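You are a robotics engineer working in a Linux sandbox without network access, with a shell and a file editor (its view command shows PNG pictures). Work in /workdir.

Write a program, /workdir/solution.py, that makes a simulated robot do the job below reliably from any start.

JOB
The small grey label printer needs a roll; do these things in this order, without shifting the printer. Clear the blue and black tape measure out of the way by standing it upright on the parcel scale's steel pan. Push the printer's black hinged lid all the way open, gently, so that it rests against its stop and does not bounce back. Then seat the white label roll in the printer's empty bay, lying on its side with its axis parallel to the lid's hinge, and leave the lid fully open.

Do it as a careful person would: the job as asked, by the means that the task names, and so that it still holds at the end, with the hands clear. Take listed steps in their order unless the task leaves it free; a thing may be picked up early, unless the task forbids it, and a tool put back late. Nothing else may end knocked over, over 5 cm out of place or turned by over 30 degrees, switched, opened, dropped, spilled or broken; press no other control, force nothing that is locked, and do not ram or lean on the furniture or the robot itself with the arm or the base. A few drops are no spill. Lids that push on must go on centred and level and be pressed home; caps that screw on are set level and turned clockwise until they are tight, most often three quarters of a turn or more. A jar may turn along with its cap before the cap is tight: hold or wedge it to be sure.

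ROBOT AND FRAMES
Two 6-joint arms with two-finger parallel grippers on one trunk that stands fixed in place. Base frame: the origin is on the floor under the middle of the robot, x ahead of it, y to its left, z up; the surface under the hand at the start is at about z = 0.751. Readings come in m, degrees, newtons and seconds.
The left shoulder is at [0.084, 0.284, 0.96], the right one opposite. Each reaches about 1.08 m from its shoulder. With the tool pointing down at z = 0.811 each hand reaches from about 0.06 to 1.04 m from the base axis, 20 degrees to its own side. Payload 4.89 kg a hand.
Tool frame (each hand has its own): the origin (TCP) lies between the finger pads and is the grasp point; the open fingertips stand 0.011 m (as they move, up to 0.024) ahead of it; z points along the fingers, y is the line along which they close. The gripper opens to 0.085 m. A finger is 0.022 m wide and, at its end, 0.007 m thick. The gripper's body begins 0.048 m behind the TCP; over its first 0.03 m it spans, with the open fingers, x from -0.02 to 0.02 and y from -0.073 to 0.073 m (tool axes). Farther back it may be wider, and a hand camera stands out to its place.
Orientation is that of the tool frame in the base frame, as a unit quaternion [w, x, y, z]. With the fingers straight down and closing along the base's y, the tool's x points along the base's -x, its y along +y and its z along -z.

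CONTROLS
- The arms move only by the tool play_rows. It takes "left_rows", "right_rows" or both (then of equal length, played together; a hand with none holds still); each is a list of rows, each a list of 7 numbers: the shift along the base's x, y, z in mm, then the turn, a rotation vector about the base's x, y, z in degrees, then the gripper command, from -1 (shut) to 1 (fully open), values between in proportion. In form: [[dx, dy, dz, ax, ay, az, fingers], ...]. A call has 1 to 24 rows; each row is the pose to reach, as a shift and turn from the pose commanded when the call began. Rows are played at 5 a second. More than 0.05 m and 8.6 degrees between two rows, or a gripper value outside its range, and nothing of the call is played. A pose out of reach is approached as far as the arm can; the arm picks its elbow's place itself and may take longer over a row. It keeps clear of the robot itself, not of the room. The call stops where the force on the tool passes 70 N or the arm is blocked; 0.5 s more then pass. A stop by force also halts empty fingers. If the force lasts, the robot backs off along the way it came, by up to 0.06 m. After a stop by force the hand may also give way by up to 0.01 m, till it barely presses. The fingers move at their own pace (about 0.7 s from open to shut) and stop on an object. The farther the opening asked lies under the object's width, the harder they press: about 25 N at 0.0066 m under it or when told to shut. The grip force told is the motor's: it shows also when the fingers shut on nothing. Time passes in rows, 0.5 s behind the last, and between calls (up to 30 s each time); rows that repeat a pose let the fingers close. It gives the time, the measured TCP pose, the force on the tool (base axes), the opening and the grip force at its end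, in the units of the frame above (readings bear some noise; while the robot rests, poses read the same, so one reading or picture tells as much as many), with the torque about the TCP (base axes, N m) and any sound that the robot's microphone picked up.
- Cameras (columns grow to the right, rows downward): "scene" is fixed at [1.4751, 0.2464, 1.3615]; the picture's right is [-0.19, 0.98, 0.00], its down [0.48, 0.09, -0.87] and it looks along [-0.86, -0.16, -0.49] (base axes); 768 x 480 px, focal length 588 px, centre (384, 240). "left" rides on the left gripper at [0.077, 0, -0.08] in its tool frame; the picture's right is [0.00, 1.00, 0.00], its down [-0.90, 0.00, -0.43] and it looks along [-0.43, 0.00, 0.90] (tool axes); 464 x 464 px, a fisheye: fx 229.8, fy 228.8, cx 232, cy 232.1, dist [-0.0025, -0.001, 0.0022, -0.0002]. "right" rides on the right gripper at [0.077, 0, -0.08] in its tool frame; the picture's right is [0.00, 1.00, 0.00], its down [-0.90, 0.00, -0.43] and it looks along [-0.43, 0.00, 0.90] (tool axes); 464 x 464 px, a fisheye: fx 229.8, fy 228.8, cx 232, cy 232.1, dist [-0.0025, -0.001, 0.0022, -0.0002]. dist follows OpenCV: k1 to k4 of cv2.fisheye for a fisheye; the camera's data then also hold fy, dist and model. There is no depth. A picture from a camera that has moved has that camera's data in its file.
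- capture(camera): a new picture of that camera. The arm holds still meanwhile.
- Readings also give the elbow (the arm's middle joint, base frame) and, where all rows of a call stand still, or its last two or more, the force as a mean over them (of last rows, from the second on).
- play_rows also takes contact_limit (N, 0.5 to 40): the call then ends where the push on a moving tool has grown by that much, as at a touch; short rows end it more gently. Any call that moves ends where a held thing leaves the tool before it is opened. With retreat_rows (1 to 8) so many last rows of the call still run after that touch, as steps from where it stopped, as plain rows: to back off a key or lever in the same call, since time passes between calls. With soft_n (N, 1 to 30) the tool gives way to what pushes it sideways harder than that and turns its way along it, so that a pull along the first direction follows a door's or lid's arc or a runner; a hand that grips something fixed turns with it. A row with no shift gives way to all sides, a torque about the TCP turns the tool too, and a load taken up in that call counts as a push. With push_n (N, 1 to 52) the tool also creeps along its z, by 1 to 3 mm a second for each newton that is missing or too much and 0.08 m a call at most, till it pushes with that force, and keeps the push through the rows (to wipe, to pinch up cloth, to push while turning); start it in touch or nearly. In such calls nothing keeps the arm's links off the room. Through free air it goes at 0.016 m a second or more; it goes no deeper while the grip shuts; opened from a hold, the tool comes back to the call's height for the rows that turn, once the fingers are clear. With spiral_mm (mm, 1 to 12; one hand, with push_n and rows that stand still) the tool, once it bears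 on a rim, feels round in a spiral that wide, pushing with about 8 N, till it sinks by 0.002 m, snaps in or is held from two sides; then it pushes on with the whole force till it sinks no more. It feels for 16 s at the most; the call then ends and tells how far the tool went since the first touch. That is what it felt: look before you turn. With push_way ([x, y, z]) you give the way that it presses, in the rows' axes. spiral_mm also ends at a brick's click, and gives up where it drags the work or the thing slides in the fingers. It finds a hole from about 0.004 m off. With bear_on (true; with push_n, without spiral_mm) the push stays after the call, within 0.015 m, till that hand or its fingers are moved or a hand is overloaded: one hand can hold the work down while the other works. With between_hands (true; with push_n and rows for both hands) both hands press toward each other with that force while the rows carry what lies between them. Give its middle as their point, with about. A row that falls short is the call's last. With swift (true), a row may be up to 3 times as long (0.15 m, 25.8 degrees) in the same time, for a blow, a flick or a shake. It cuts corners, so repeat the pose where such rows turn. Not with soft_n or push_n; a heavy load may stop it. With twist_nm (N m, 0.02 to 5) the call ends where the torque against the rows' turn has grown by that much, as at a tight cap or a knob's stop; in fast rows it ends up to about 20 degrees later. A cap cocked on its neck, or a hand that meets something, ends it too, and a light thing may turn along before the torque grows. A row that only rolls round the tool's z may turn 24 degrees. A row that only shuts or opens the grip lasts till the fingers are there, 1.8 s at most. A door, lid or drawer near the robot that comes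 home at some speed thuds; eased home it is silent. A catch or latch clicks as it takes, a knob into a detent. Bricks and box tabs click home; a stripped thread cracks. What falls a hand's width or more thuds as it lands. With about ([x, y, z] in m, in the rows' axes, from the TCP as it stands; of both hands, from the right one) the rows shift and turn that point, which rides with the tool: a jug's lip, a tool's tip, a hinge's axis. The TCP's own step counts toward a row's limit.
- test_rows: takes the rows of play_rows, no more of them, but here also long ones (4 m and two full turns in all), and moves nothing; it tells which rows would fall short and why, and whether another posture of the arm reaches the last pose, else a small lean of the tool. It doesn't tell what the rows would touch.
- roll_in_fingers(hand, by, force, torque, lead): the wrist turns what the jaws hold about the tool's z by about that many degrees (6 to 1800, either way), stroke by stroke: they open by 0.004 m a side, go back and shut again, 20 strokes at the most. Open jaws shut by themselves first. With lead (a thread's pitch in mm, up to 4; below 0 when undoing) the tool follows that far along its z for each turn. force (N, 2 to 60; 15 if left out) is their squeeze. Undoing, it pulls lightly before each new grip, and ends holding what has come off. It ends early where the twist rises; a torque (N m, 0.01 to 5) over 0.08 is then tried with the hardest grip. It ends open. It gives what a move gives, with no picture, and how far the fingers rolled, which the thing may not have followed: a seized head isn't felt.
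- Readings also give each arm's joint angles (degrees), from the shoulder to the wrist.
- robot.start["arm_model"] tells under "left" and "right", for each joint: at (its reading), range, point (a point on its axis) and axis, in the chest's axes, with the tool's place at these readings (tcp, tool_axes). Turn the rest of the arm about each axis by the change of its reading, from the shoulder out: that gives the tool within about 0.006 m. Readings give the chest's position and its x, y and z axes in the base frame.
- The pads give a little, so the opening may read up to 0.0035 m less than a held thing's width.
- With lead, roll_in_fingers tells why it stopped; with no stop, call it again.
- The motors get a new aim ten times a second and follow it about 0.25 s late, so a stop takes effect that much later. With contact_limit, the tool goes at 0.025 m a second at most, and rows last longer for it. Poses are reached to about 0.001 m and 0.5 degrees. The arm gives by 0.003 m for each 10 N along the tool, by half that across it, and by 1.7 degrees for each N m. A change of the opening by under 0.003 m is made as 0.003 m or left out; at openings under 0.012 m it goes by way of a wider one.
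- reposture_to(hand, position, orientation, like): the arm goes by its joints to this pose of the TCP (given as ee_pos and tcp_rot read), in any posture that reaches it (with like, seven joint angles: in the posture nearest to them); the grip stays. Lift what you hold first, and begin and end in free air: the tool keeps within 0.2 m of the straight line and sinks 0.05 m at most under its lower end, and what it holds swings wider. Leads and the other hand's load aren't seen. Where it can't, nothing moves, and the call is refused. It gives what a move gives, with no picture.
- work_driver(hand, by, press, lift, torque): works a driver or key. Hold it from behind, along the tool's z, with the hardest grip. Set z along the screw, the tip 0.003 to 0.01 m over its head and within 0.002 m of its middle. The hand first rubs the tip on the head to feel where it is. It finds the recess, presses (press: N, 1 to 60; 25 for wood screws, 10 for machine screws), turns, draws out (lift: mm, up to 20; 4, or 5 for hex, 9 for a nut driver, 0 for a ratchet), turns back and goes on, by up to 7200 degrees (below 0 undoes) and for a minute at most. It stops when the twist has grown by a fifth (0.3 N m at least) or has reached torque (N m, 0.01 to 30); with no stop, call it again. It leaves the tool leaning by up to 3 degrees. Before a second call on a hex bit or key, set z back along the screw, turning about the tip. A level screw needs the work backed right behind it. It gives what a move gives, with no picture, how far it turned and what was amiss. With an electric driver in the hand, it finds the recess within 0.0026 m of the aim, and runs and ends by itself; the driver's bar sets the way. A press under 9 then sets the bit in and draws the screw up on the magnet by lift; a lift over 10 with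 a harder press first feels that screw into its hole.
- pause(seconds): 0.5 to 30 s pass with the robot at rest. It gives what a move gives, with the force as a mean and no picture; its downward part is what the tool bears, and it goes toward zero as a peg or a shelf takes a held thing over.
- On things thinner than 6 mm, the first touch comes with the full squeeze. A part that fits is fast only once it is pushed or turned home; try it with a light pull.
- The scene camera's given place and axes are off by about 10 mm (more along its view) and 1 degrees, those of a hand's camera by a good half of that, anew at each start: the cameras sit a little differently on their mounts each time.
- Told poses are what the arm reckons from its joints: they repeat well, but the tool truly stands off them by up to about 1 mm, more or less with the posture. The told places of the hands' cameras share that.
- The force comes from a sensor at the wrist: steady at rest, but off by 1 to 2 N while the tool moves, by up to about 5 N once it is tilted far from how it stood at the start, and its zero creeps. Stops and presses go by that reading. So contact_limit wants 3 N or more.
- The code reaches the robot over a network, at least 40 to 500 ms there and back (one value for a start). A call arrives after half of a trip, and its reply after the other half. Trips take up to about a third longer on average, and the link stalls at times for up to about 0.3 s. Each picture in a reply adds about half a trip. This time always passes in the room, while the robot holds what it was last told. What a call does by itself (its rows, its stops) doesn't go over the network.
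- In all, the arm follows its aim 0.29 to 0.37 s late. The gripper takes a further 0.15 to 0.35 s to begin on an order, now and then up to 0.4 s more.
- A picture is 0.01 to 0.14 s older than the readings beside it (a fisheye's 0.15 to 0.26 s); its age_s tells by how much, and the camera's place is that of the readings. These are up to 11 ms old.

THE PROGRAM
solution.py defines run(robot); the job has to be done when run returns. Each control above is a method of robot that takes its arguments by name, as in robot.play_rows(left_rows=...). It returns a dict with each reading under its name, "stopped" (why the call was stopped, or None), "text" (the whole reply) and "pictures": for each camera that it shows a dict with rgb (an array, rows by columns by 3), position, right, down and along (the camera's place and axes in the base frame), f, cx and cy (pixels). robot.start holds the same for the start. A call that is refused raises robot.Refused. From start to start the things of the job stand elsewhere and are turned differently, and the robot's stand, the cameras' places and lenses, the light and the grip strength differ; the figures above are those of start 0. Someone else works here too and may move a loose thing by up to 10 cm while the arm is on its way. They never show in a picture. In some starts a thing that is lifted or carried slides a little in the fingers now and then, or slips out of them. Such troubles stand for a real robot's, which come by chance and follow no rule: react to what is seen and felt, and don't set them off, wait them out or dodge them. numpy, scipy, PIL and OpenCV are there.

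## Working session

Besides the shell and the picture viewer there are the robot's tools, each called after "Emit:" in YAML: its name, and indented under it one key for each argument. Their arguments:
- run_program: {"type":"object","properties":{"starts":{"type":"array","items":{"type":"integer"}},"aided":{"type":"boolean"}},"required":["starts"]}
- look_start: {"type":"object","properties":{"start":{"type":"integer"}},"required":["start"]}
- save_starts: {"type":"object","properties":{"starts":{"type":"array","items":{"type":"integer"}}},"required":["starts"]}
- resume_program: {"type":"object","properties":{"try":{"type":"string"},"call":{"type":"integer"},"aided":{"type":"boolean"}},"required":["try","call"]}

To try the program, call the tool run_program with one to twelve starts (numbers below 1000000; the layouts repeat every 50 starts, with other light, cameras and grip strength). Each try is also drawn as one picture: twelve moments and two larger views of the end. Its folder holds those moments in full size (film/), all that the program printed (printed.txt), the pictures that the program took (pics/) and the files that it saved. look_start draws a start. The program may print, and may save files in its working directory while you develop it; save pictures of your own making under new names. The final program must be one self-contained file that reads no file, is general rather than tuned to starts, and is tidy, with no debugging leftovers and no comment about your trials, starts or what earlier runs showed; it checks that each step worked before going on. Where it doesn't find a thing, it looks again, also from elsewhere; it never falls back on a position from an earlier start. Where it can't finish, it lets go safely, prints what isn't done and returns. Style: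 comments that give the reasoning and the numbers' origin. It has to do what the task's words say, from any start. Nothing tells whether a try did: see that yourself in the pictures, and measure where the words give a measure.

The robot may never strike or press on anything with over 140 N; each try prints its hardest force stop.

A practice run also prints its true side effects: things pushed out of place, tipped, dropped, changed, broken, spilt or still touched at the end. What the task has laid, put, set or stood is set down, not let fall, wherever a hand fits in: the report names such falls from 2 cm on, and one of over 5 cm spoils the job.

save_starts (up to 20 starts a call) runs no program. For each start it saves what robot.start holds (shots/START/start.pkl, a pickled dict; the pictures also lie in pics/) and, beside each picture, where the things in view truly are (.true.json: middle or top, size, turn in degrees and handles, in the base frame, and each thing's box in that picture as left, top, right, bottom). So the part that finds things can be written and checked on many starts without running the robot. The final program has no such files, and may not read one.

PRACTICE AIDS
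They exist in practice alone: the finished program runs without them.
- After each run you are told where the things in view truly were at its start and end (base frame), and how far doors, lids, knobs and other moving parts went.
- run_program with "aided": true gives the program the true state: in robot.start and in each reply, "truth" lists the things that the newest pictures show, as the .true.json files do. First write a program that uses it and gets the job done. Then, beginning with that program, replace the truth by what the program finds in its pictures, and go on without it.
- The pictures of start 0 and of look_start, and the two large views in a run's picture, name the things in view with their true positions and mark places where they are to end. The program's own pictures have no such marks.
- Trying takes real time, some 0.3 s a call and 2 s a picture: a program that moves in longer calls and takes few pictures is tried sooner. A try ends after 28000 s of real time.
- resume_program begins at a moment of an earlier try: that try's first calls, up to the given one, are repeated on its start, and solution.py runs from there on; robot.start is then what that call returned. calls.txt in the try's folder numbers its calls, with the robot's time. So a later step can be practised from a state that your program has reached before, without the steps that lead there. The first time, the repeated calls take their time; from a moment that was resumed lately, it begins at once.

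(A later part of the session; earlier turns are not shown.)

View /workdir/runs/085_start50802/film.png

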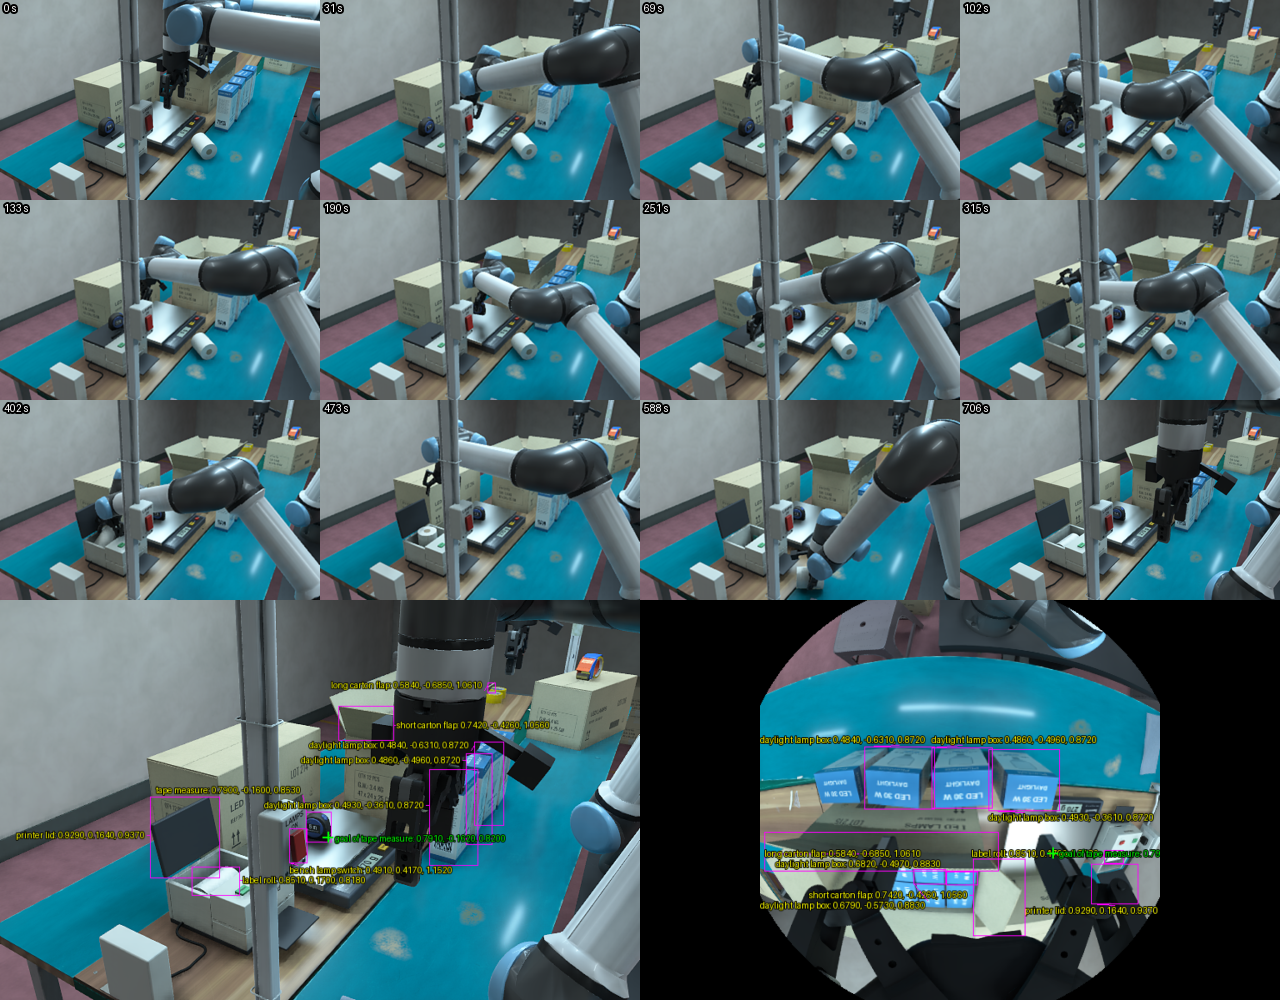

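View /workdir/runs/085_start50719/film.png

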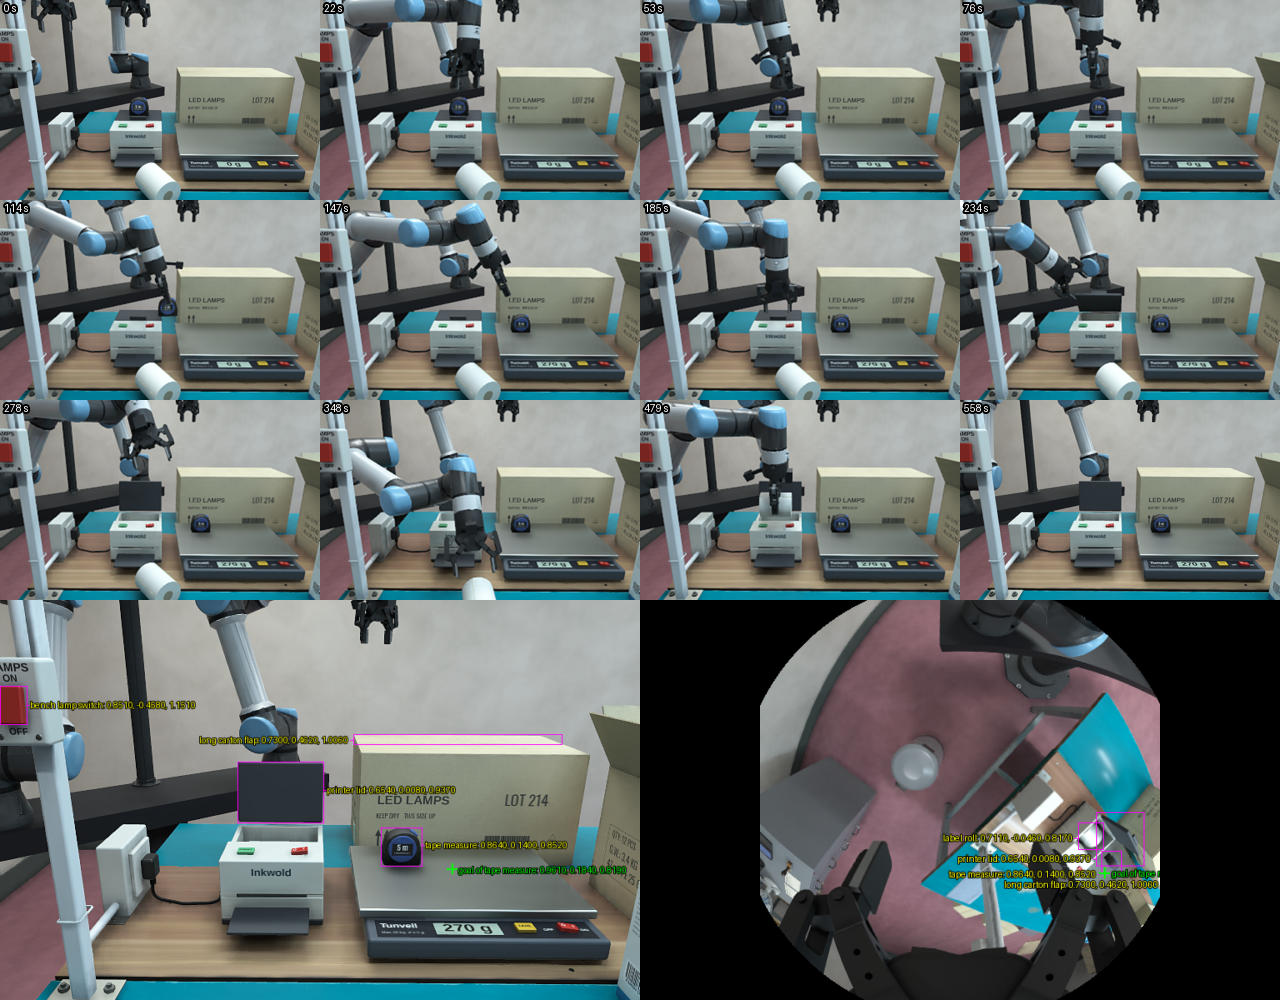

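```bash
cd /workdir && ls runs/085_start50802/pics | tr '\n' ' '; echo; ls runs/085_start50719/pics | tr '\n' ' '; echo; for d in runs/085_*; do echo $d $(wc -l < $d/calls.txt); done; grep -n "^def \|^class \|    def " solution.py | sed -n 1,200p
```

```text
000_left.json 000_left.png 000_right.json 000_right.png 000_scene.json 000_scene.png 005_left.json 005_left.png 009_left.json 009_left.png 012_left.json 012_left.png 016_left.json 016_left.png 020_left.json 020_left.png 023_left.json 023_left.png 025_left.json 025_left.png 029_left.json 029_left.png 035_left.json 035_left.png 038_left.json 038_left.png 052_left.json 052_left.png 055_left.json 055_left.png 059_left.json 059_left.png 063_left.json 063_left.png 066_left.json 066_left.png 080_left.json 080_left.png 082_left.json 082_left.png 086_left.json 086_left.png 088_left.json 088_left.png 091_left.json 091_left.png 135_left.json 135_left.png 137_left.json 137_left.png 141_left.json 141_left.png 143_left.json 143_left.png 146_left.json 146_left.png 163_left.json 163_left.png 166_left.json 166_left.png 168_left.json 168_left.png 171_left.json 171_left.png 188_left.json 188_left.png 192_left.json 192_left.png 194_left.json 194_left.png 196_left.json 196_left.png 212_left.json 212_left.png 214_left.json 214_left.png 218_left.json 218_left.png 221_left.json 221_left.png 223_left.json 223_left.png 238_left.json 238_left.png 241_left.json 241_left.png 243_left.json 243_left.png 246_left.json 246_left.png 248_left.json 248_left.png 250_left.json 250_left.png 253_left.json 253_left.png 256_left.json 256_left.png 
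000_left.json 000_left.png 000_right.json 000_right.png 000_scene.json 000_scene.png 004_right.json 004_right.png 008_right.json 008_right.png 012_right.json 012_right.png 017_right.json 017_right.png 021_right.json 021_right.png 025_right.json 025_right.png 028_right.json 028_right.png 030_right.json 030_right.png 034_right.json 034_right.png 037_right.json 037_right.png 040_right.json 040_right.png 057_right.json 057_right.png 060_right.json 060_right.png 064_right.json 064_right.png 067_right.json 067_right.png 070_right.json 070_right.png 073_right.json 073_right.png 121_right.json 121_right.png 125_right.json 125_right.png 128_right.json 128_right.png 132_right.json 132_right.png 134_right.json 134_right.png 136_right.json 136_right.png 139_right.json 139_right.png 142_right.json 142_right.png 144_right.json 144_right.png 147_right.json 147_right.png 165_right.json 165_right.png 167_right.json 167_right.png 170_right.json 170_right.png 172_right.json 172_right.png 175_right.json 175_right.png 189_right.json 189_right.png 193_right.json 193_right.png 195_right.json 195_right.png 197_right.json 197_right.png 199_right.json 199_right.png 201_right.json 201_right.png 205_right.json 205_right.png 207_right.json 207_right.png 
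runs/085_start50040 127
runs/085_start50142 153
runs/085_start50243 138
runs/085_start50345 142
runs/085_start50447 135
runs/085_start50548 123
runs/085_start50649 126
runs/085_start50719 172
runs/085_start50802 218
runs/085_start50911 126
runs/085_start51026 138
runs/085_start51135 132
22:def unit(v):
26:def pose(rot=np.eye(3), at=(0, 0, 0)):
32:def shift(by):
36:def turn(axis, degrees):
40:def raised(by, place):
44:def about(point, rotation):
48:def apply(frame, points):
52:def placed(frames, points):
57:def inverse(frame):
61:def apart(a, b):
65:def turn_between(a, b):
70:def line(a, b, step=0.04, step_turn=7.0):
77:def box_gap(points, frame, box):
120:class Room:
123:    def __init__(self):
129:    def swing_lid(self, angle):
132:    def obstacles(self):
138:    def clearance(self, points):
141:    def floor(self, points):
151:class Quirks:
154:    def __init__(self):
159:class View:
162:    def __init__(self, picture, quirks):
173:    def camera(self):
178:    def eye(self):
181:    def _stretch(self, angle):
184:    def project(self, points):
195:    def rays(self, pixels):
201:    def on_level(self, pixels, height):
206:    def inside(self, pixels):
216:    def sample(self, pixels, image=None):
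223:    def colour(self, points):
226:    def tint(self, channel):
232:def blobs(mask, least):
242:def grid(xs, ys, z):
246:def contrast(view, image, inner, outer):
253:def find_edge(view, image, points, darkward, reach):
270:def line_misses(view, ends, pixels):
281:def key_blobs(view):
285:def spot_printer(view, height=BENCH_Z + HINGE_UP):
309:def top_colour(view, printer):
314:def spot_pan(view, height):
330:def printer_marks(view, frame, slack):
352:def printer_misses(view, frame, marks):
360:def fit_printer(views, frame, free):
369:    def moved(values):
375:    def misses(values, marks):
379:    def costs(change, marks, leniency):  # marks far off count less, and what the marks leave open stays as it is
400:def corners(box):
404:def outline_contrast(view, image, bodies, margin):
419:def lid_angle(view, printer):
428:class Thing:
438:    def refine(self, views, frames, stages, floor=None):
454:    def seeds(self, views, floor, around, within):
469:    def spot(self, views, floor, around, within):
473:        def merit(frame):
477:        def rating(frame):
492:class Tape(Thing):
506:    def __init__(self):
523:    def height(cls, frame):
528:    def colour(view):
533:    def areas(self, view, frames):
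542:    def darkness(self, view, frames, margin):
545:    def rate(self, view, frames, spread):
550:    def merit(self, view, frame):
555:class Roll(Thing):
565:    def height(frame):
570:    def colour(view):
573:    def rate(self, view, frames, spread):
576:    def merit(self, view, frame):
579:    def in_bay(self, views, printer):
606:class Arm:
613:    def __init__(self, start, side):
629:    def _plane(self, tcp, tool_z):
637:    def solve(self, poses):
674:    def sweep(self, a, b, step=0.04):
686:    def rolled(self, tcp, tool_z, roll):
703:class Failed(Exception):
707:class Stuck(Exception):
711:def first(choices, what):
717:def jaws(width):
722:class Hand:
725:    def __init__(self, robot, side, room):
734:    def read(self, reply):
740:    def holds(self):
743:    def play(self, poses, grip=None, **options):
762:    def set_grip(self, grip):
766:    def feel(self):
771:    def go(self, goal, step=0.02, **options):
775:    def touch(self, goal, step, limit=3):
787:    def room_left(self, poses, touching=(), slack=0):
805:    def ranked(self, options, touching=(), least=0.002, start=None, slack=0):
819:    def route(self, start, goal):
827:        def rate(trial):
844:    def travel(self, goals, grip=None):
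852:    def low_way(self, goal):
865:    def carry(self, goal):
891:def tip(opening):
896:def slant(tool):
901:def viewpoints(target, distance, earlier):
904:    def traits(look):
915:def tape_grasps(tape):
937:def pan_spots(pan, hold, rests):
948:def tape_placings(hand, hold):
954:def tape_stopovers(hand, hold):
964:def roll_grasps(roll):
978:def roll_placings(hand, hold):
991:def roll_pinches(printer, roll):
1006:def roll_stopovers(hand, hold):
1019:def rib_levers(printer):
1038:def lid_hook(printer, side, flip, low, high, angle, inward):
1054:def lid_sweeps(printer):
1072:class Job:
1073:    def __init__(self, robot):
1087:    def view(self, camera=None):
1091:    def look(self, target, distance, earlier, least=0.025):
1099:    def find_printer(self):
1116:    def choose_hand(self):
1122:    def draw_back(self, hand):
1129:    def survey(self):
1150:    def check_printer(self, earlier):
1165:    def find_pan(self):
1175:    def locate(self, thing, likely):
1195:    def remember(self, thing, frame):
1201:    def worth_trying(self, grasp):
1205:    def plan(self, thing, grasps, placings, slack):
1215:    def move(self, thing, frame, views, grasps, placings, put, stopovers):
1237:    def last_look(self, thing, frame, views):
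1254:    def take(self, thing, frame, views, taking, width):
1275:    def set_down(self, down, away):
1283:    def put_back(self, thing, taking):
1295:    def let_go(self):
1307:    def clear_tape(self):
1319:    def prise(self, pinch, rocked):
1341:    def unlatch(self):
1363:    def find_gap(self, hook):
1368:        def probe(angle):
1380:    def sweep_lid(self, start):
1406:    def open_lid(self):
1424:    def lower_into_bay(self, seat, above):
1441:    def stand_roll_up(self, roll):
1461:    def look_into_bay(self):
1468:    def seat_roll(self):
1489:    def get_bearings(self):
1496:    def see_through(self, step):
1507:    def run(self):
1523:def run(robot):
```

```bash
cd /workdir && sed -n 1215,1318p solution.py && sed -n 1424,1524p solution.py
```

```text
    def move(self, thing, frame, views, grasps, placings, put, stopovers):
        """One try at bringing the thing to its place. If no hold that it offers will do for that,
        it is laid down in a way that offers a better one. The caller looks what came of it."""
        hand = self.hand
        grasps = [(dislike, poses, note) for dislike, poses, note in grasps if self.worth_trying(poses[1])]
        # In a tight spot the hand, which feels its way in, gives up its margin and the 5 mm by which the balls overstate it.
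        for slack, (onward, put) in itertools.product((0, 0.007), ((placings, put), (stopovers, self.set_down))):
            plan = self.plan(thing, grasps, onward, slack)
            if plan:
                break
        else:
            raise Failed("the arm has no room or reach to take the %s" % thing.name)
        taking, width, placing, end = plan
        try:
            self.take(thing, frame, views, taking, width)
            hand.carry(placing[0])
            put(*placing[1:3])
            self.remember(thing, end)
        finally:
            if hand.load:
                self.put_back(thing, taking)

    def last_look(self, thing, frame, views):
        """Its frame as seen from just above, if it is still where the views showed it.

        From so near, the bay's walls hide it, and shade can make it melt into its background.
        So this look is left out in the bay, and where the thing was missed by it but found again.
        """
        room = self.room
        if box_gap(frame[:3, 3], room.printer, PRINTER) < -0.02 or any(apart(frame, place) < 0.005 for place in self.missed_at):
            return frame
        view = self.view()
        resting = abs(frame[2, 3] - thing.height(frame) - room.floor(frame[:3, 3])) < 1e-6
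        better = thing.refine([*views, view, view], frame, FINE, room.floor if resting else None)
        if thing.merit(view, better) < 0.8 or apart(better, frame) > 0.008:
            self.missed_at.append(frame)
            raise Failed("the %s has moved" % thing.name)
        return better

    def take(self, thing, frame, views, taking, width):
        hand = self.hand
        hand.travel(taking[:1], OPEN)
        better = self.last_look(thing, frame, views)
        near, grasp, lifted = better @ inverse(frame) @ taking
        if hand.room_left([near, grasp, lifted], slack=0.01).min() < 0:  # a small turn swings the arm far
            near, grasp, lifted = shift((better - frame)[:3, 3]) @ taking
        hand.go(near)
        if hand.touch(grasp, 0.005, 4):
            hand.go(hand.aim @ shift((tip(JAW) - tip(width)) * Z))  # the fingertips come forward as they shut
        if apart(hand.aim, grasp) < 0.016:  # so far past its middle does a full hold reach
            hand.set_grip(SHUT)
            hand.load = (inverse(hand.aim) @ better)[:3, 3], thing.radius, width
        if not hand.holds():
            self.vain_grasps.append(grasp)
            hand.set_grip(OPEN)
            hand.go(near)
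            raise Failed("the fingers did not get round the %s" % thing.name)
        del self.room.things[thing.name]
        hand.go(hand.aim @ inverse(grasp) @ lifted, 0.01)

    def set_down(self, down, away):
        """Lets go only once the thing is felt to stand."""
        hand = self.hand
        if not hand.touch(raised(-0.015, down), 0.002):
            raise Failed("nothing is felt under the load")
        hand.set_grip(OPEN)
        hand.go(raised(max((hand.pose - down)[2, 3], 0), away))

    def put_back(self, thing, taking):
        """After a carry that failed: what is still held goes back where it was taken from."""
        hand = self.hand
        near, grasp, lifted = taking
        with contextlib.suppress(Failed):
            if hand.holds():
                hand.carry(lifted)
                self.set_down(grasp, near)
        self.let_go()
        under = hand.pose[:3, 3] * (1, 1, 0) + (self.room.floor(hand.pose[:3, 3]) + 0.04) * Z
        self.remember(thing, shift(under))

    def let_go(self):
        """Lowers what is still held onto whatever is under it, opens the fingers and draws them back."""
        hand = self.hand
        if hand.load:
            with contextlib.suppress(Failed):
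                if hand.holds():
                    hand.touch(raised(-0.3, hand.aim), 0.004)
            hand.set_grip(OPEN)
            hand.touch(hand.aim @ shift(-0.05 * Z), 0.005, 6)

    # ------------------------------------------------------------ the tape measure

    def clear_tape(self):
        room = self.room
        self.find_pan()
        tape, views = self.locate(self.tape, apply(room.printer, (-0.06, 0, 0.04)))
        # Within 18 degrees of upright it can only be standing on its foot; 45 mm is more than half its length.
        if tape[2, 2] > 0.95 and box_gap(tape[:3, 3], room.pan, (*PAN[:4], -1, 0.1)) < -0.045:
            return True
        self.move(self.tape, tape, views, tape_grasps(tape), tape_placings, self.set_down, tape_stopovers)
        return False

    # ------------------------------------------------------------ the lid

    def lower_into_bay(self, seat, above):
        """The side guides leave under 10 mm at each end; if the roll lands on one or on the rim, it is tried a little aside."""
        hand = self.hand
        hand.carry(above)
        for aside in ((0, 0), (0, 0.005), (0, -0.005), (-0.004, 0), (0.004, 0), (0, 0.012), (0, -0.012)):
            place = shift(self.room.printer[:3, :2] @ aside) @ seat
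            hand.go(raised(0.06, place), 0.01)
            hand.touch(place, 0.004, 3.5)
            if (hand.pose - place)[2, 3] < 0.003:
                hand.set_grip(jaws(hand.gap + 0.004))  # the bay has no room for more
                hand.go(raised(0.045, place), 0.01)
                hand.go(above, grip=OPEN)
                return
        hand.go(raised(0.06, place), 0.01)
        hand.go(above)
        raise Failed("the roll does not go down into the bay")

    def stand_roll_up(self, roll):
        """A roll that has fallen into the bay askew gives no hold to take it out by until it stands on end."""
        hand = self.hand
        pinches = hand.ranked(roll_pinches(self.room.printer, roll), (Roll.name, "printer", "lid"))
        _, (near, pinch, up, over), _ = first(pinches, "get at the roll in the bay")
        hand.travel([near], OPEN)
        for inward in (0, 0.006, 0.012):  # the higher of the two fingers may pass just outside the rim
            aside = shift(inward * unit((over - up)[:3, 3]))
            hand.touch(aside @ pinch, 0.004, 5)
            if apart(hand.pose, aside @ pinch) > 0.005:
                break
            hand.set_grip(jaws(2 * ROLL_RADIUS - 0.003))  # lightly, so that it can swing
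            if hand.gap > 2 * ROLL_RADIUS - 0.0015:
                hand.touch(aside @ up, 0.004, 6)
                hand.touch(over, 0.001)  # a harder push on a guide would turn the printer
                break
            hand.set_grip(OPEN)
        hand.set_grip(OPEN)
        hand.go(hand.aim @ shift(-0.06 * Z), 0.01)

    def look_into_bay(self):
        """From three sides: whether the roll is seated; its frame, if it is in the bay at all; and the views."""
        places = []
        views = [self.check_printer(places)[0] for _ in range(3)]
        seated, roll = self.roll.in_bay(views, self.room.printer)
        return seated, roll, views

    def seat_roll(self):
        room, roll = self.room, None
        if Roll.name in self.last_seen:  # after a try
            if box_gap(self.last_seen[Roll.name], room.printer, PRINTER) < 0.1:
                seated, roll, views = self.look_into_bay()
                if seated:
                    self.remember(self.roll, roll)
                    return True
            self.see_through(self.open_lid)  # what went wrong may have moved the lid or the printer
        if roll is None:
            roll, views = self.locate(self.roll, apply(room.bench, (-0.5, -0.2, -0.03)))
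        self.remember(self.roll, roll)
        off_seat = inverse(room.printer @ ROLL_SEATED) @ roll
        if apart(off_seat, np.eye(4)) < 0.045 and abs(off_seat[1, 0]) < 0.25 < abs(off_seat[0, 0]):  # in the bay, one end on a guide
            self.stand_roll_up(roll)
        else:
            self.move(self.roll, roll, views, roll_grasps(roll), roll_placings, self.lower_into_bay, roll_stopovers)
        return False

    # ------------------------------------------------------------ all of it

    def get_bearings(self):
        if self.room.printer is None:
            self.find_printer()
            self.choose_hand()
        self.survey()
        return True

    def see_through(self, step):
        """A step looks whether it is done and tells so; if it is not, it makes one try."""
        trouble = "it does not stay as it is put"
        for _ in range(TRIES):
            try:
                if step():
                    return
            except (Failed, self.robot.Refused) as mishap:
                trouble = str(mishap)
        raise Stuck(trouble)

    def run(self):
        steps = [("stand the tape measure on the pan", self.clear_tape), ("open the lid", self.open_lid), ("seat the roll", self.seat_roll)]
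        undone = {name for name, _ in steps}
        try:
            self.see_through(self.get_bearings)
            for name, step in steps + steps[1::-1]:  # at the end, the earlier steps must still hold
                undone.add(name)
                self.see_through(step)
                undone.remove(name)
        except Stuck as trouble:
            print("Giving up: %s. Not done: %s." % (trouble, "; ".join(name for name, _ in steps if name in undone)))
        with contextlib.suppress(self.robot.Refused):
            self.let_go()
            self.draw_back(self.hand)


def run(robot):
    Job(robot).run()
```

```bash
cd /workdir && python3 - <<'E'
from PIL import Image, ImageDraw
def sheet(run, names, out):
    W=400
    im=Image.new('RGB',(W*4,W*((len(names)+3)//4)))
    for i,n in enumerate(names):
        p=Image.open(f'runs/{run}/pics/{n}.png').convert('RGB').resize((W,W))
        ImageDraw.Draw(p).text((4,4),n,fill=(255,255,0))
        im.paste(p,(W*(i%4),W*(i//4)))
    im.save(out)
sheet('085_start50802',[f'{n:03d}_left' for n in (35,38,52,66,146,163,171,188,196,212,223,238)],'/tmp/last_50802.png')
sheet('085_start50719',[f'{n:03d}_right' for n in (128,132,139,144,147,165,167,172,175,189,193,197)],'/tmp/last_50719.png')
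E
```

```text
(no output)
```

View /tmp/last_50802.png

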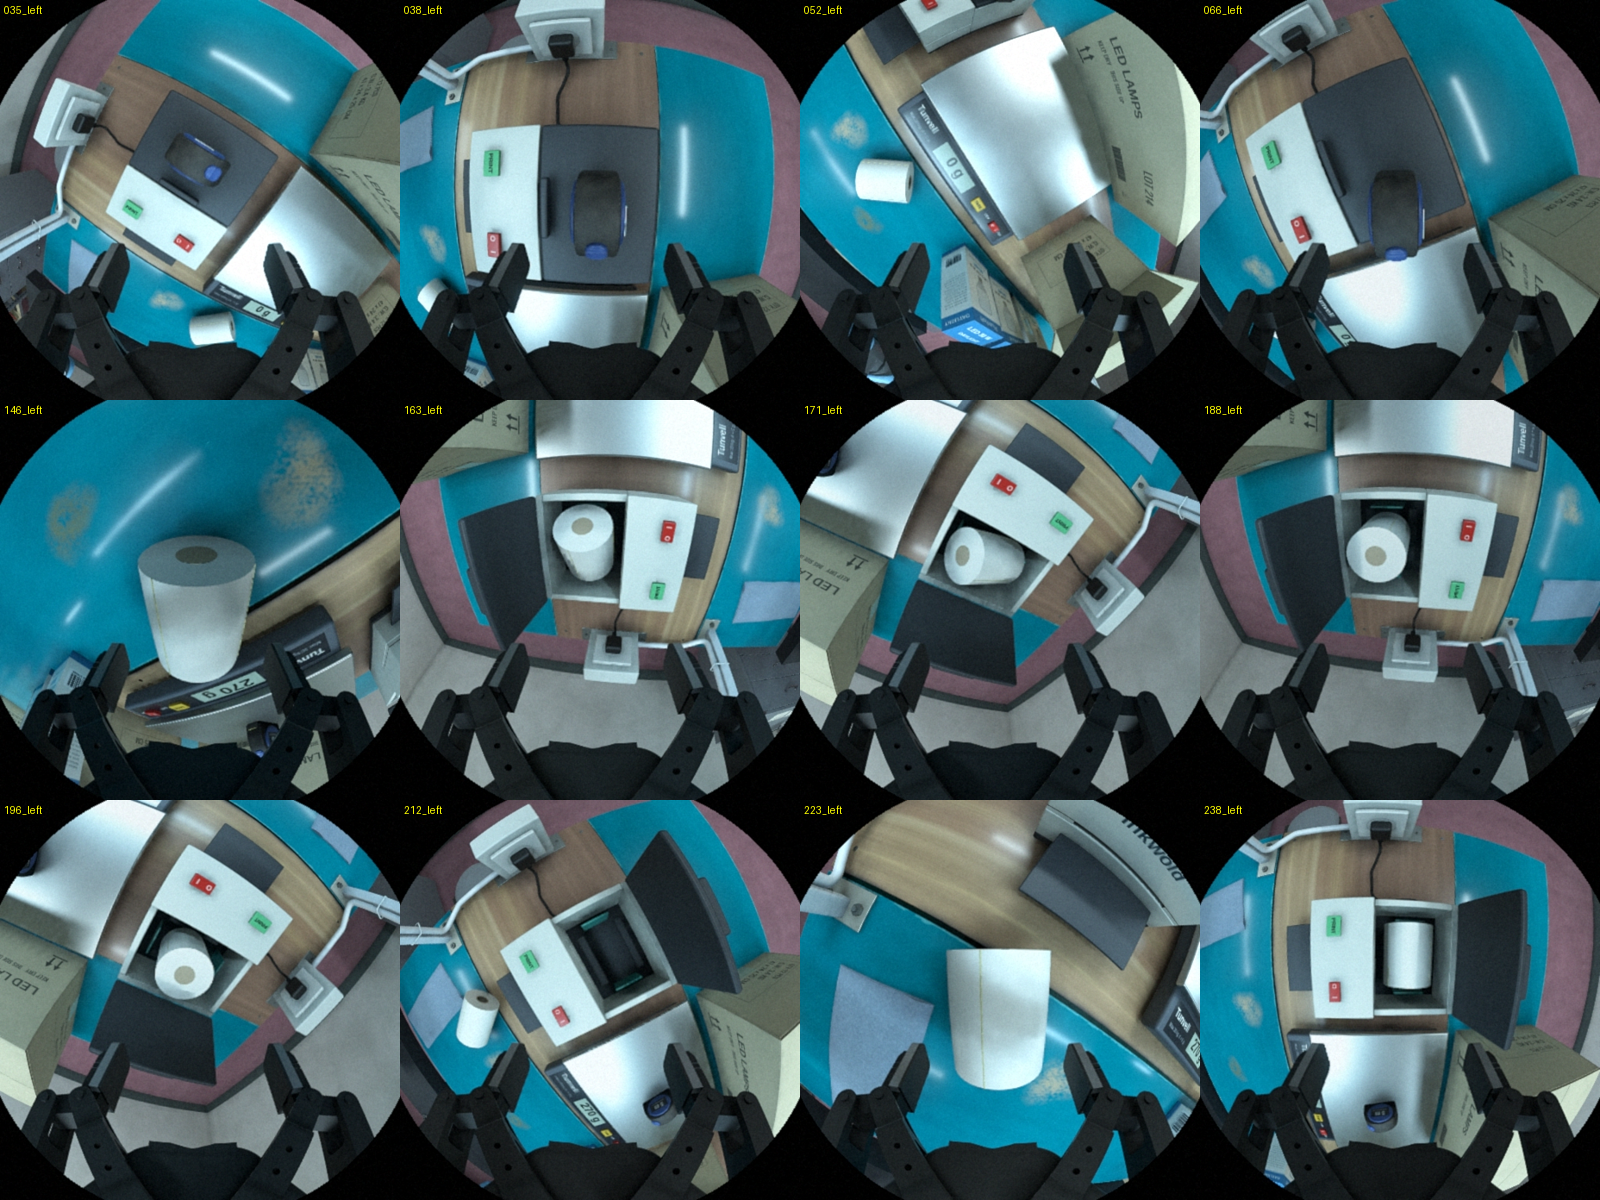

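View /tmp/last_50719.png

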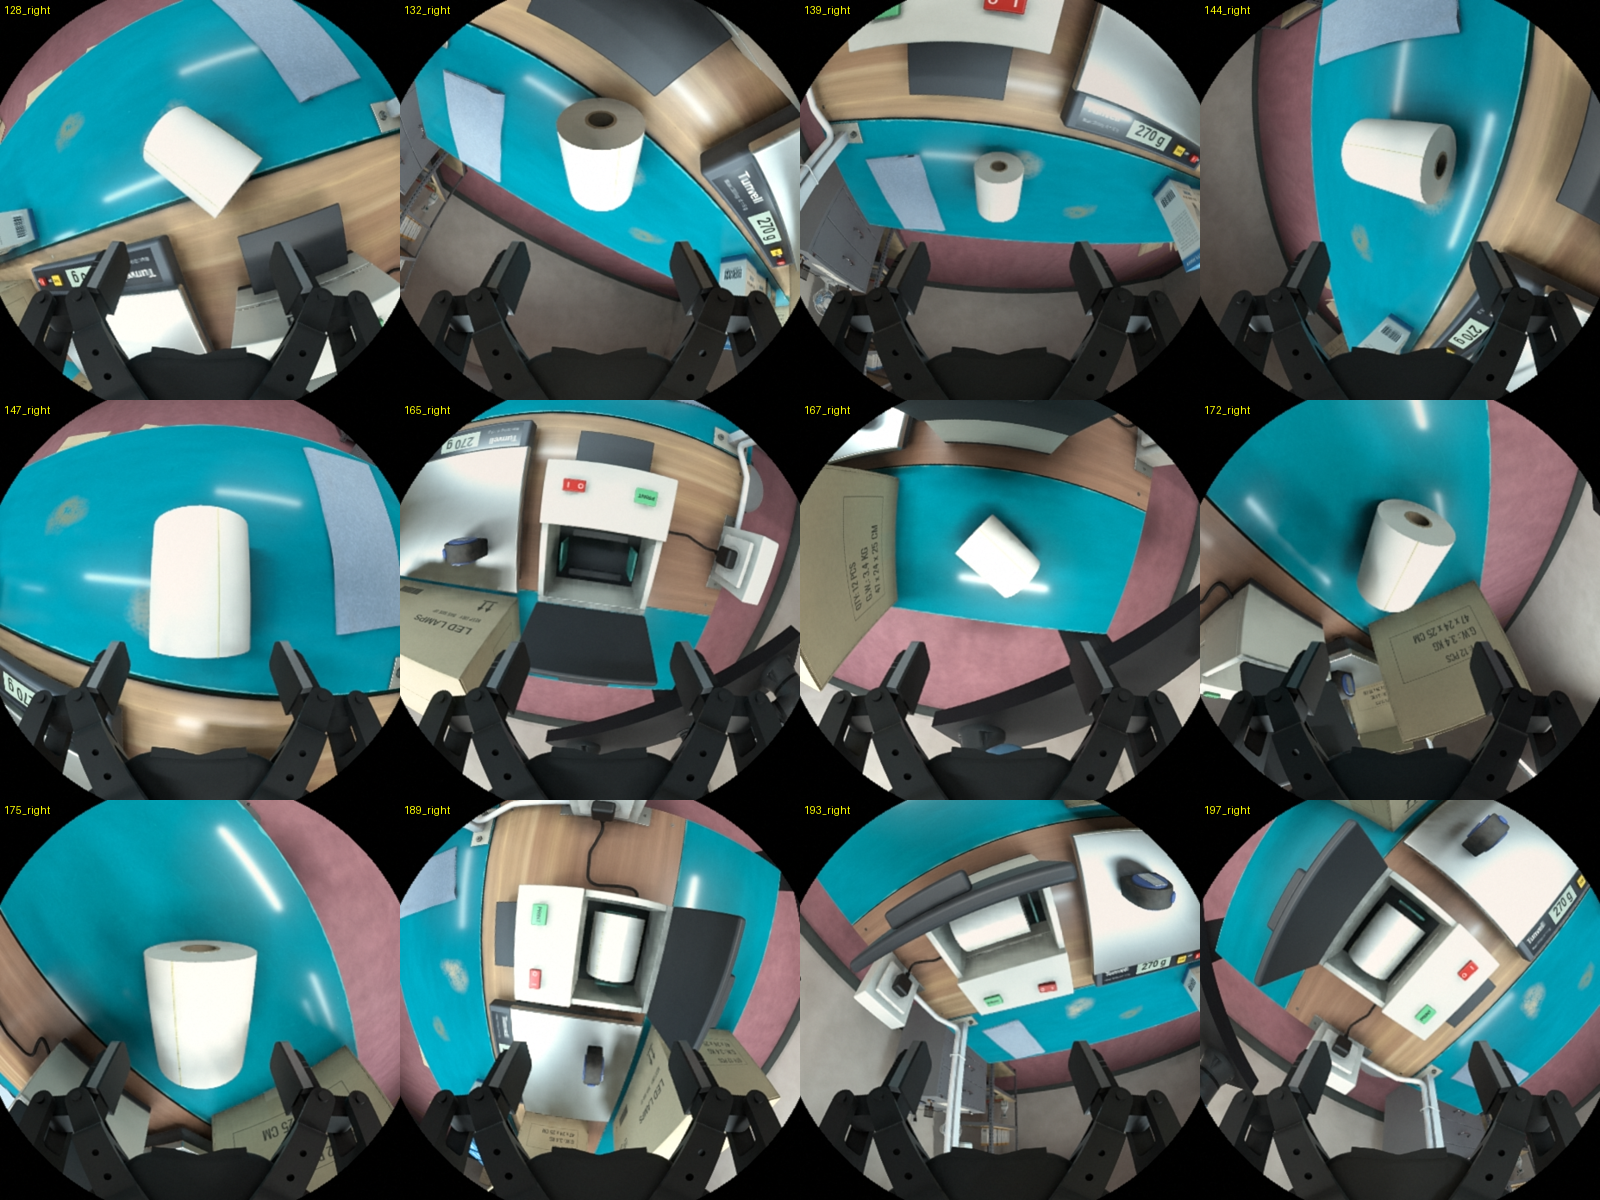

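```bash
cd /workdir && python3 - <<'E'
import glob, itertools
for d in sorted(glob.glob('runs/085_*')):
    calls=[l.split() for l in open(d+'/calls.txt')]
    segs=[]
    for k,g in itertools.groupby(calls,key=lambda c:c[3]=='capture'):
        g=list(g)
        if not k and len(g)>=5: segs.append(f'{g[0][0]}-{g[-1][0]}({len(g)})')
    print(d[-5:],segs)
E
```

```text
50040 ['26-35(10)', '46-85(40)', '95-107(13)']
50142 ['28-37(10)', '48-90(43)', '101-108(8)', '120-132(13)']
50243 ['29-38(10)', '49-86(38)', '108-119(12)']
50345 ['25-34(10)', '45-82(38)', '94-101(8)', '112-123(12)']
50447 ['24-33(10)', '44-81(38)', '104-116(13)']
50548 ['27-36(10)', '47-86(40)', '96-105(10)']
50649 ['28-37(10)', '48-85(38)', '96-107(12)']
50719 ['30-41(12)', '55-94(40)', '118-132(15)', '143-154(12)']
50802 ['29-38(10)', '50-59(10)', '70-107(38)', '118-131(14)', '140-154(15)', '163-175(13)', '187-198(12)']
50911 ['28-37(10)', '48-85(38)', '96-107(12)']
51026 ['26-35(10)', '45-86(42)', '109-120(12)']
51135 ['25-34(10)', '45-81(37)', '102-113(12)']
```

```bash
cd /workdir && sed -n 98,122p runs/085_start50142/calls.txt | tr '\n' ';'; echo; sed -n 91,114p runs/085_start50345/calls.txt | tr '\n' ';'; echo; python3 - <<'E'
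import glob, os
from PIL import Image, ImageDraw
W=320
im=Image.new('RGB',(W*5,W*2))
for row,(run,at) in enumerate((('085_start50142',101),('085_start50345',94))):
    caps=[int(l.split()[0]) for l in open(f'runs/{run}/calls.txt') if 'capture' in l]
    pics=[p for p in sorted(glob.glob(f'runs/{run}/pics/*.png')) if not os.path.basename(p).startswith('000')]
    i=max(k for k,c in enumerate(caps) if c<at)
    for j in range(5):
        p=Image.open(pics[i+j]).convert('RGB').resize((W,W))
        ImageDraw.Draw(p).text((4,4),f'{run[-5:]} call {caps[i+j]}',fill=(255,255,0))
        im.paste(p,(W*j,W*row))
im.save('/tmp/last_two.png')
E
sed -n 738,762p solution.py; sed -n 852,890p solution.py
```

```text
98 272.5 s capture;99 282.8 s play_rows;100 283.1 s capture;101 284.5 s play_rows;102 288.4 s play_rows;103 290.5 s play_rows;104 292.1 s play_rows;105 303.8 s play_rows;106 305.9 s play_rows;107 309.0 s play_rows;108 312.4 s play_rows;109 312.6 s capture;110 316.1 s play_rows;111 316.3 s capture;112 322.8 s play_rows;113 323.9 s play_rows;114 324.2 s capture;115 330.1 s play_rows;116 331.6 s play_rows;117 332.0 s capture;118 342.0 s play_rows;119 342.2 s capture;120 343.6 s play_rows;121 347.5 s play_rows;122 349.6 s play_rows;
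91 256.7 s play_rows;92 258.6 s play_rows;93 258.8 s capture;94 260.0 s play_rows;95 263.7 s play_rows;96 265.6 s play_rows;97 267.2 s play_rows;98 269.4 s play_rows;99 272.3 s play_rows;100 275.0 s play_rows;101 279.2 s play_rows;102 279.4 s capture;103 284.0 s play_rows;104 284.1 s capture;105 290.4 s play_rows;106 293.1 s play_rows;107 293.3 s capture;108 296.9 s play_rows;109 297.1 s capture;110 307.3 s play_rows;111 307.4 s capture;112 308.6 s play_rows;113 312.1 s play_rows;114 314.1 s play_rows;
        self.gap, self.squeeze = reply[self.side + "_finger_gap"], reply[self.side + "_finger_force"]

    def holds(self):
        return self.load is not None and abs(self.gap - self.load[2]) < 0.006

    def play(self, poses, grip=None, **options):
        """Goes through these poses; returns why it was stopped, or None."""
        self.grip = self.grip if grip is None else grip
        for begin in range(0, len(poses), 24):
            part = poses[begin:begin + 24]
            rows = [[*(1000 * (p[:3, 3] - self.aim[:3, 3])), *turn_between(self.aim, p), self.grip] for p in part]
            reply = self.robot.play_rows(**{self.side + "_rows": np.round(rows, 3).tolist()}, **options)
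            self.read(reply)
            # A row out of reach is cut short without a stop being told, so compare for oneself.
            stopped = reply["stopped"] or ("it fell short" if apart(self.pose, part[-1]) > 0.015 else None)
            self.aim = self.pose if stopped else part[-1]
            if "blocked" in (stopped or ""):  # a link has met something, so the next plan has to leave more room
                self.arm.padding += 0.004
            if self.load and not self.holds():
                raise Failed("the load has slipped out of the fingers")
            if stopped:
                return stopped
        return None

    def set_grip(self, grip):
    def low_way(self, goal):
        """A way for the load: if there is room, straight and just clear of things, so that it has not far to fall."""
        way = np.array([self.aim, *self.arm.sweep(self.aim, goal, 0.03)])
        middles = placed(way, self.load[0][None])
        heights = self.room.bench[2, 3] + np.arange(-0.05, 0.3, 0.004)
        clear = self.room.clearance(middles * (1, 1, 0) + heights[:, None] * Z) > self.load[1] + 0.01
        span = np.linalg.norm(middles[..., :2] - middles[:, 0, :2], axis=-1)
        way[:, 2, 3] += (heights[clear.argmax(1)] - span).max(1) - middles[:, 0, 2]  # slopes of 45 degrees at most
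        stops = [self.aim, *way, goal]
        if self.room_left(way).min() > min(0.008, self.room_left([way[0], goal]).min() - 0.002) > -0.004:
            return [p for a, b in zip(stops, stops[1:]) for p in line(a, b, 0.045)]
        return line(self.aim, way[0]) + first(filter(None, [self.route(way[0], goal)]), "carry its load")

    def carry(self, goal):
        """Takes the load to the goal, or over it. A load that has slid down in the fingers is felt
        when it meets something, before it is dragged, and is carried higher from there on."""
        for _ in range(4):
            if not self.play([*self.low_way(goal), goal, goal], contact_limit=5):
                self.aim = self.pose
                return
            self.go(raised(SAG, self.aim), 0.01)
            goal = raised(SAG, goal)
            self.load[0][:] -= SAG * self.aim[2, :3]
        raise Failed("the load keeps meeting something")


# ---------------------------------------------------------------- ways to take hold
# Each generator yields (dislike, poses, note). The dislike is counted against the room, in metres,
# that the poses leave round the arm; the note tells the caller what was chosen.

DOWN = turn(Y, 180)  # fingers down, closing along y
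HAND_EYE = (0.077, 0, -0.08)
FINGERTIP_HALF = 0.011
PALM = grid(np.linspace(-0.03, 0.03, 13), [0], -0.057)  # between the fingers, as the hand camera shows it
# The bay is too narrow for the gripper's links, so the roll is let go half-way in and slides the rest
# of the way into its cradle. With the fingertips 15 mm past its middle, it may slide a little unharmed.
ROLL_PAST, ROLL_RELEASE = 0.015, (-0.062, 0, -0.0023)
```

View /tmp/last_two.png

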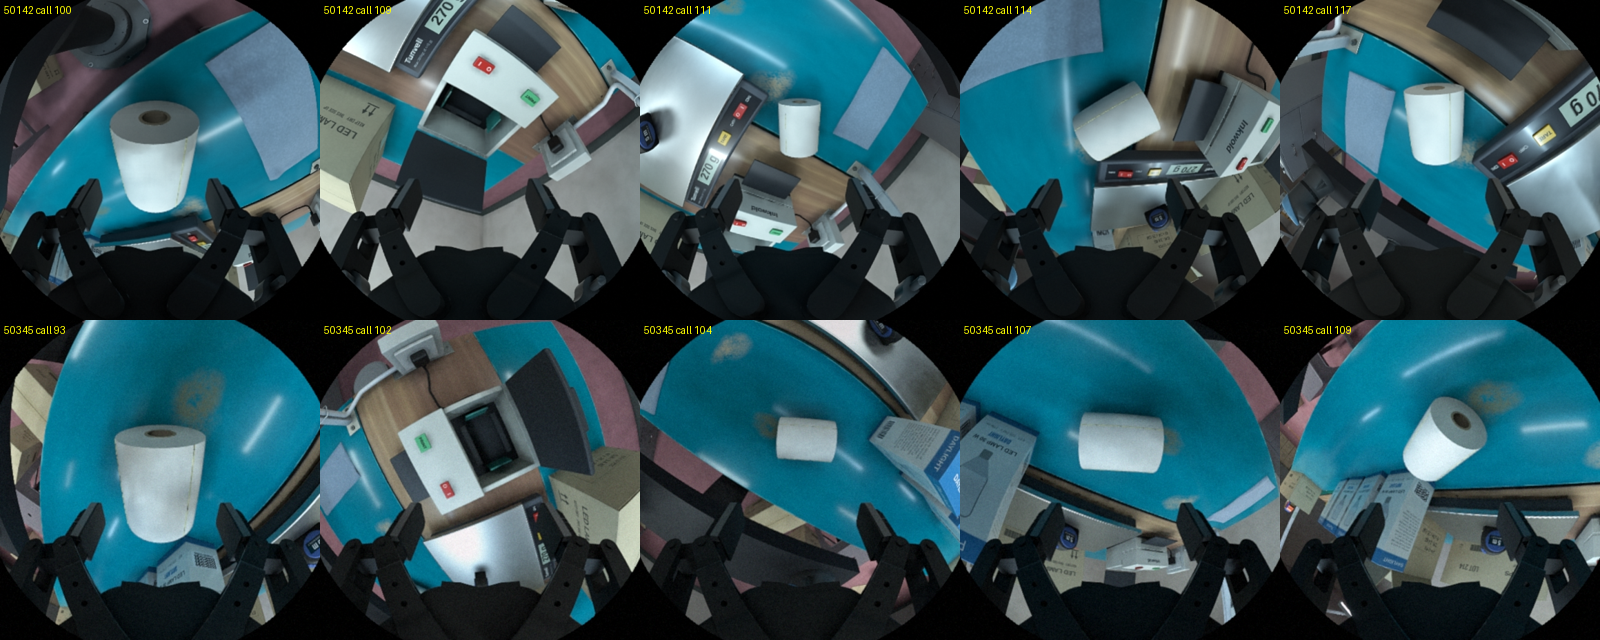

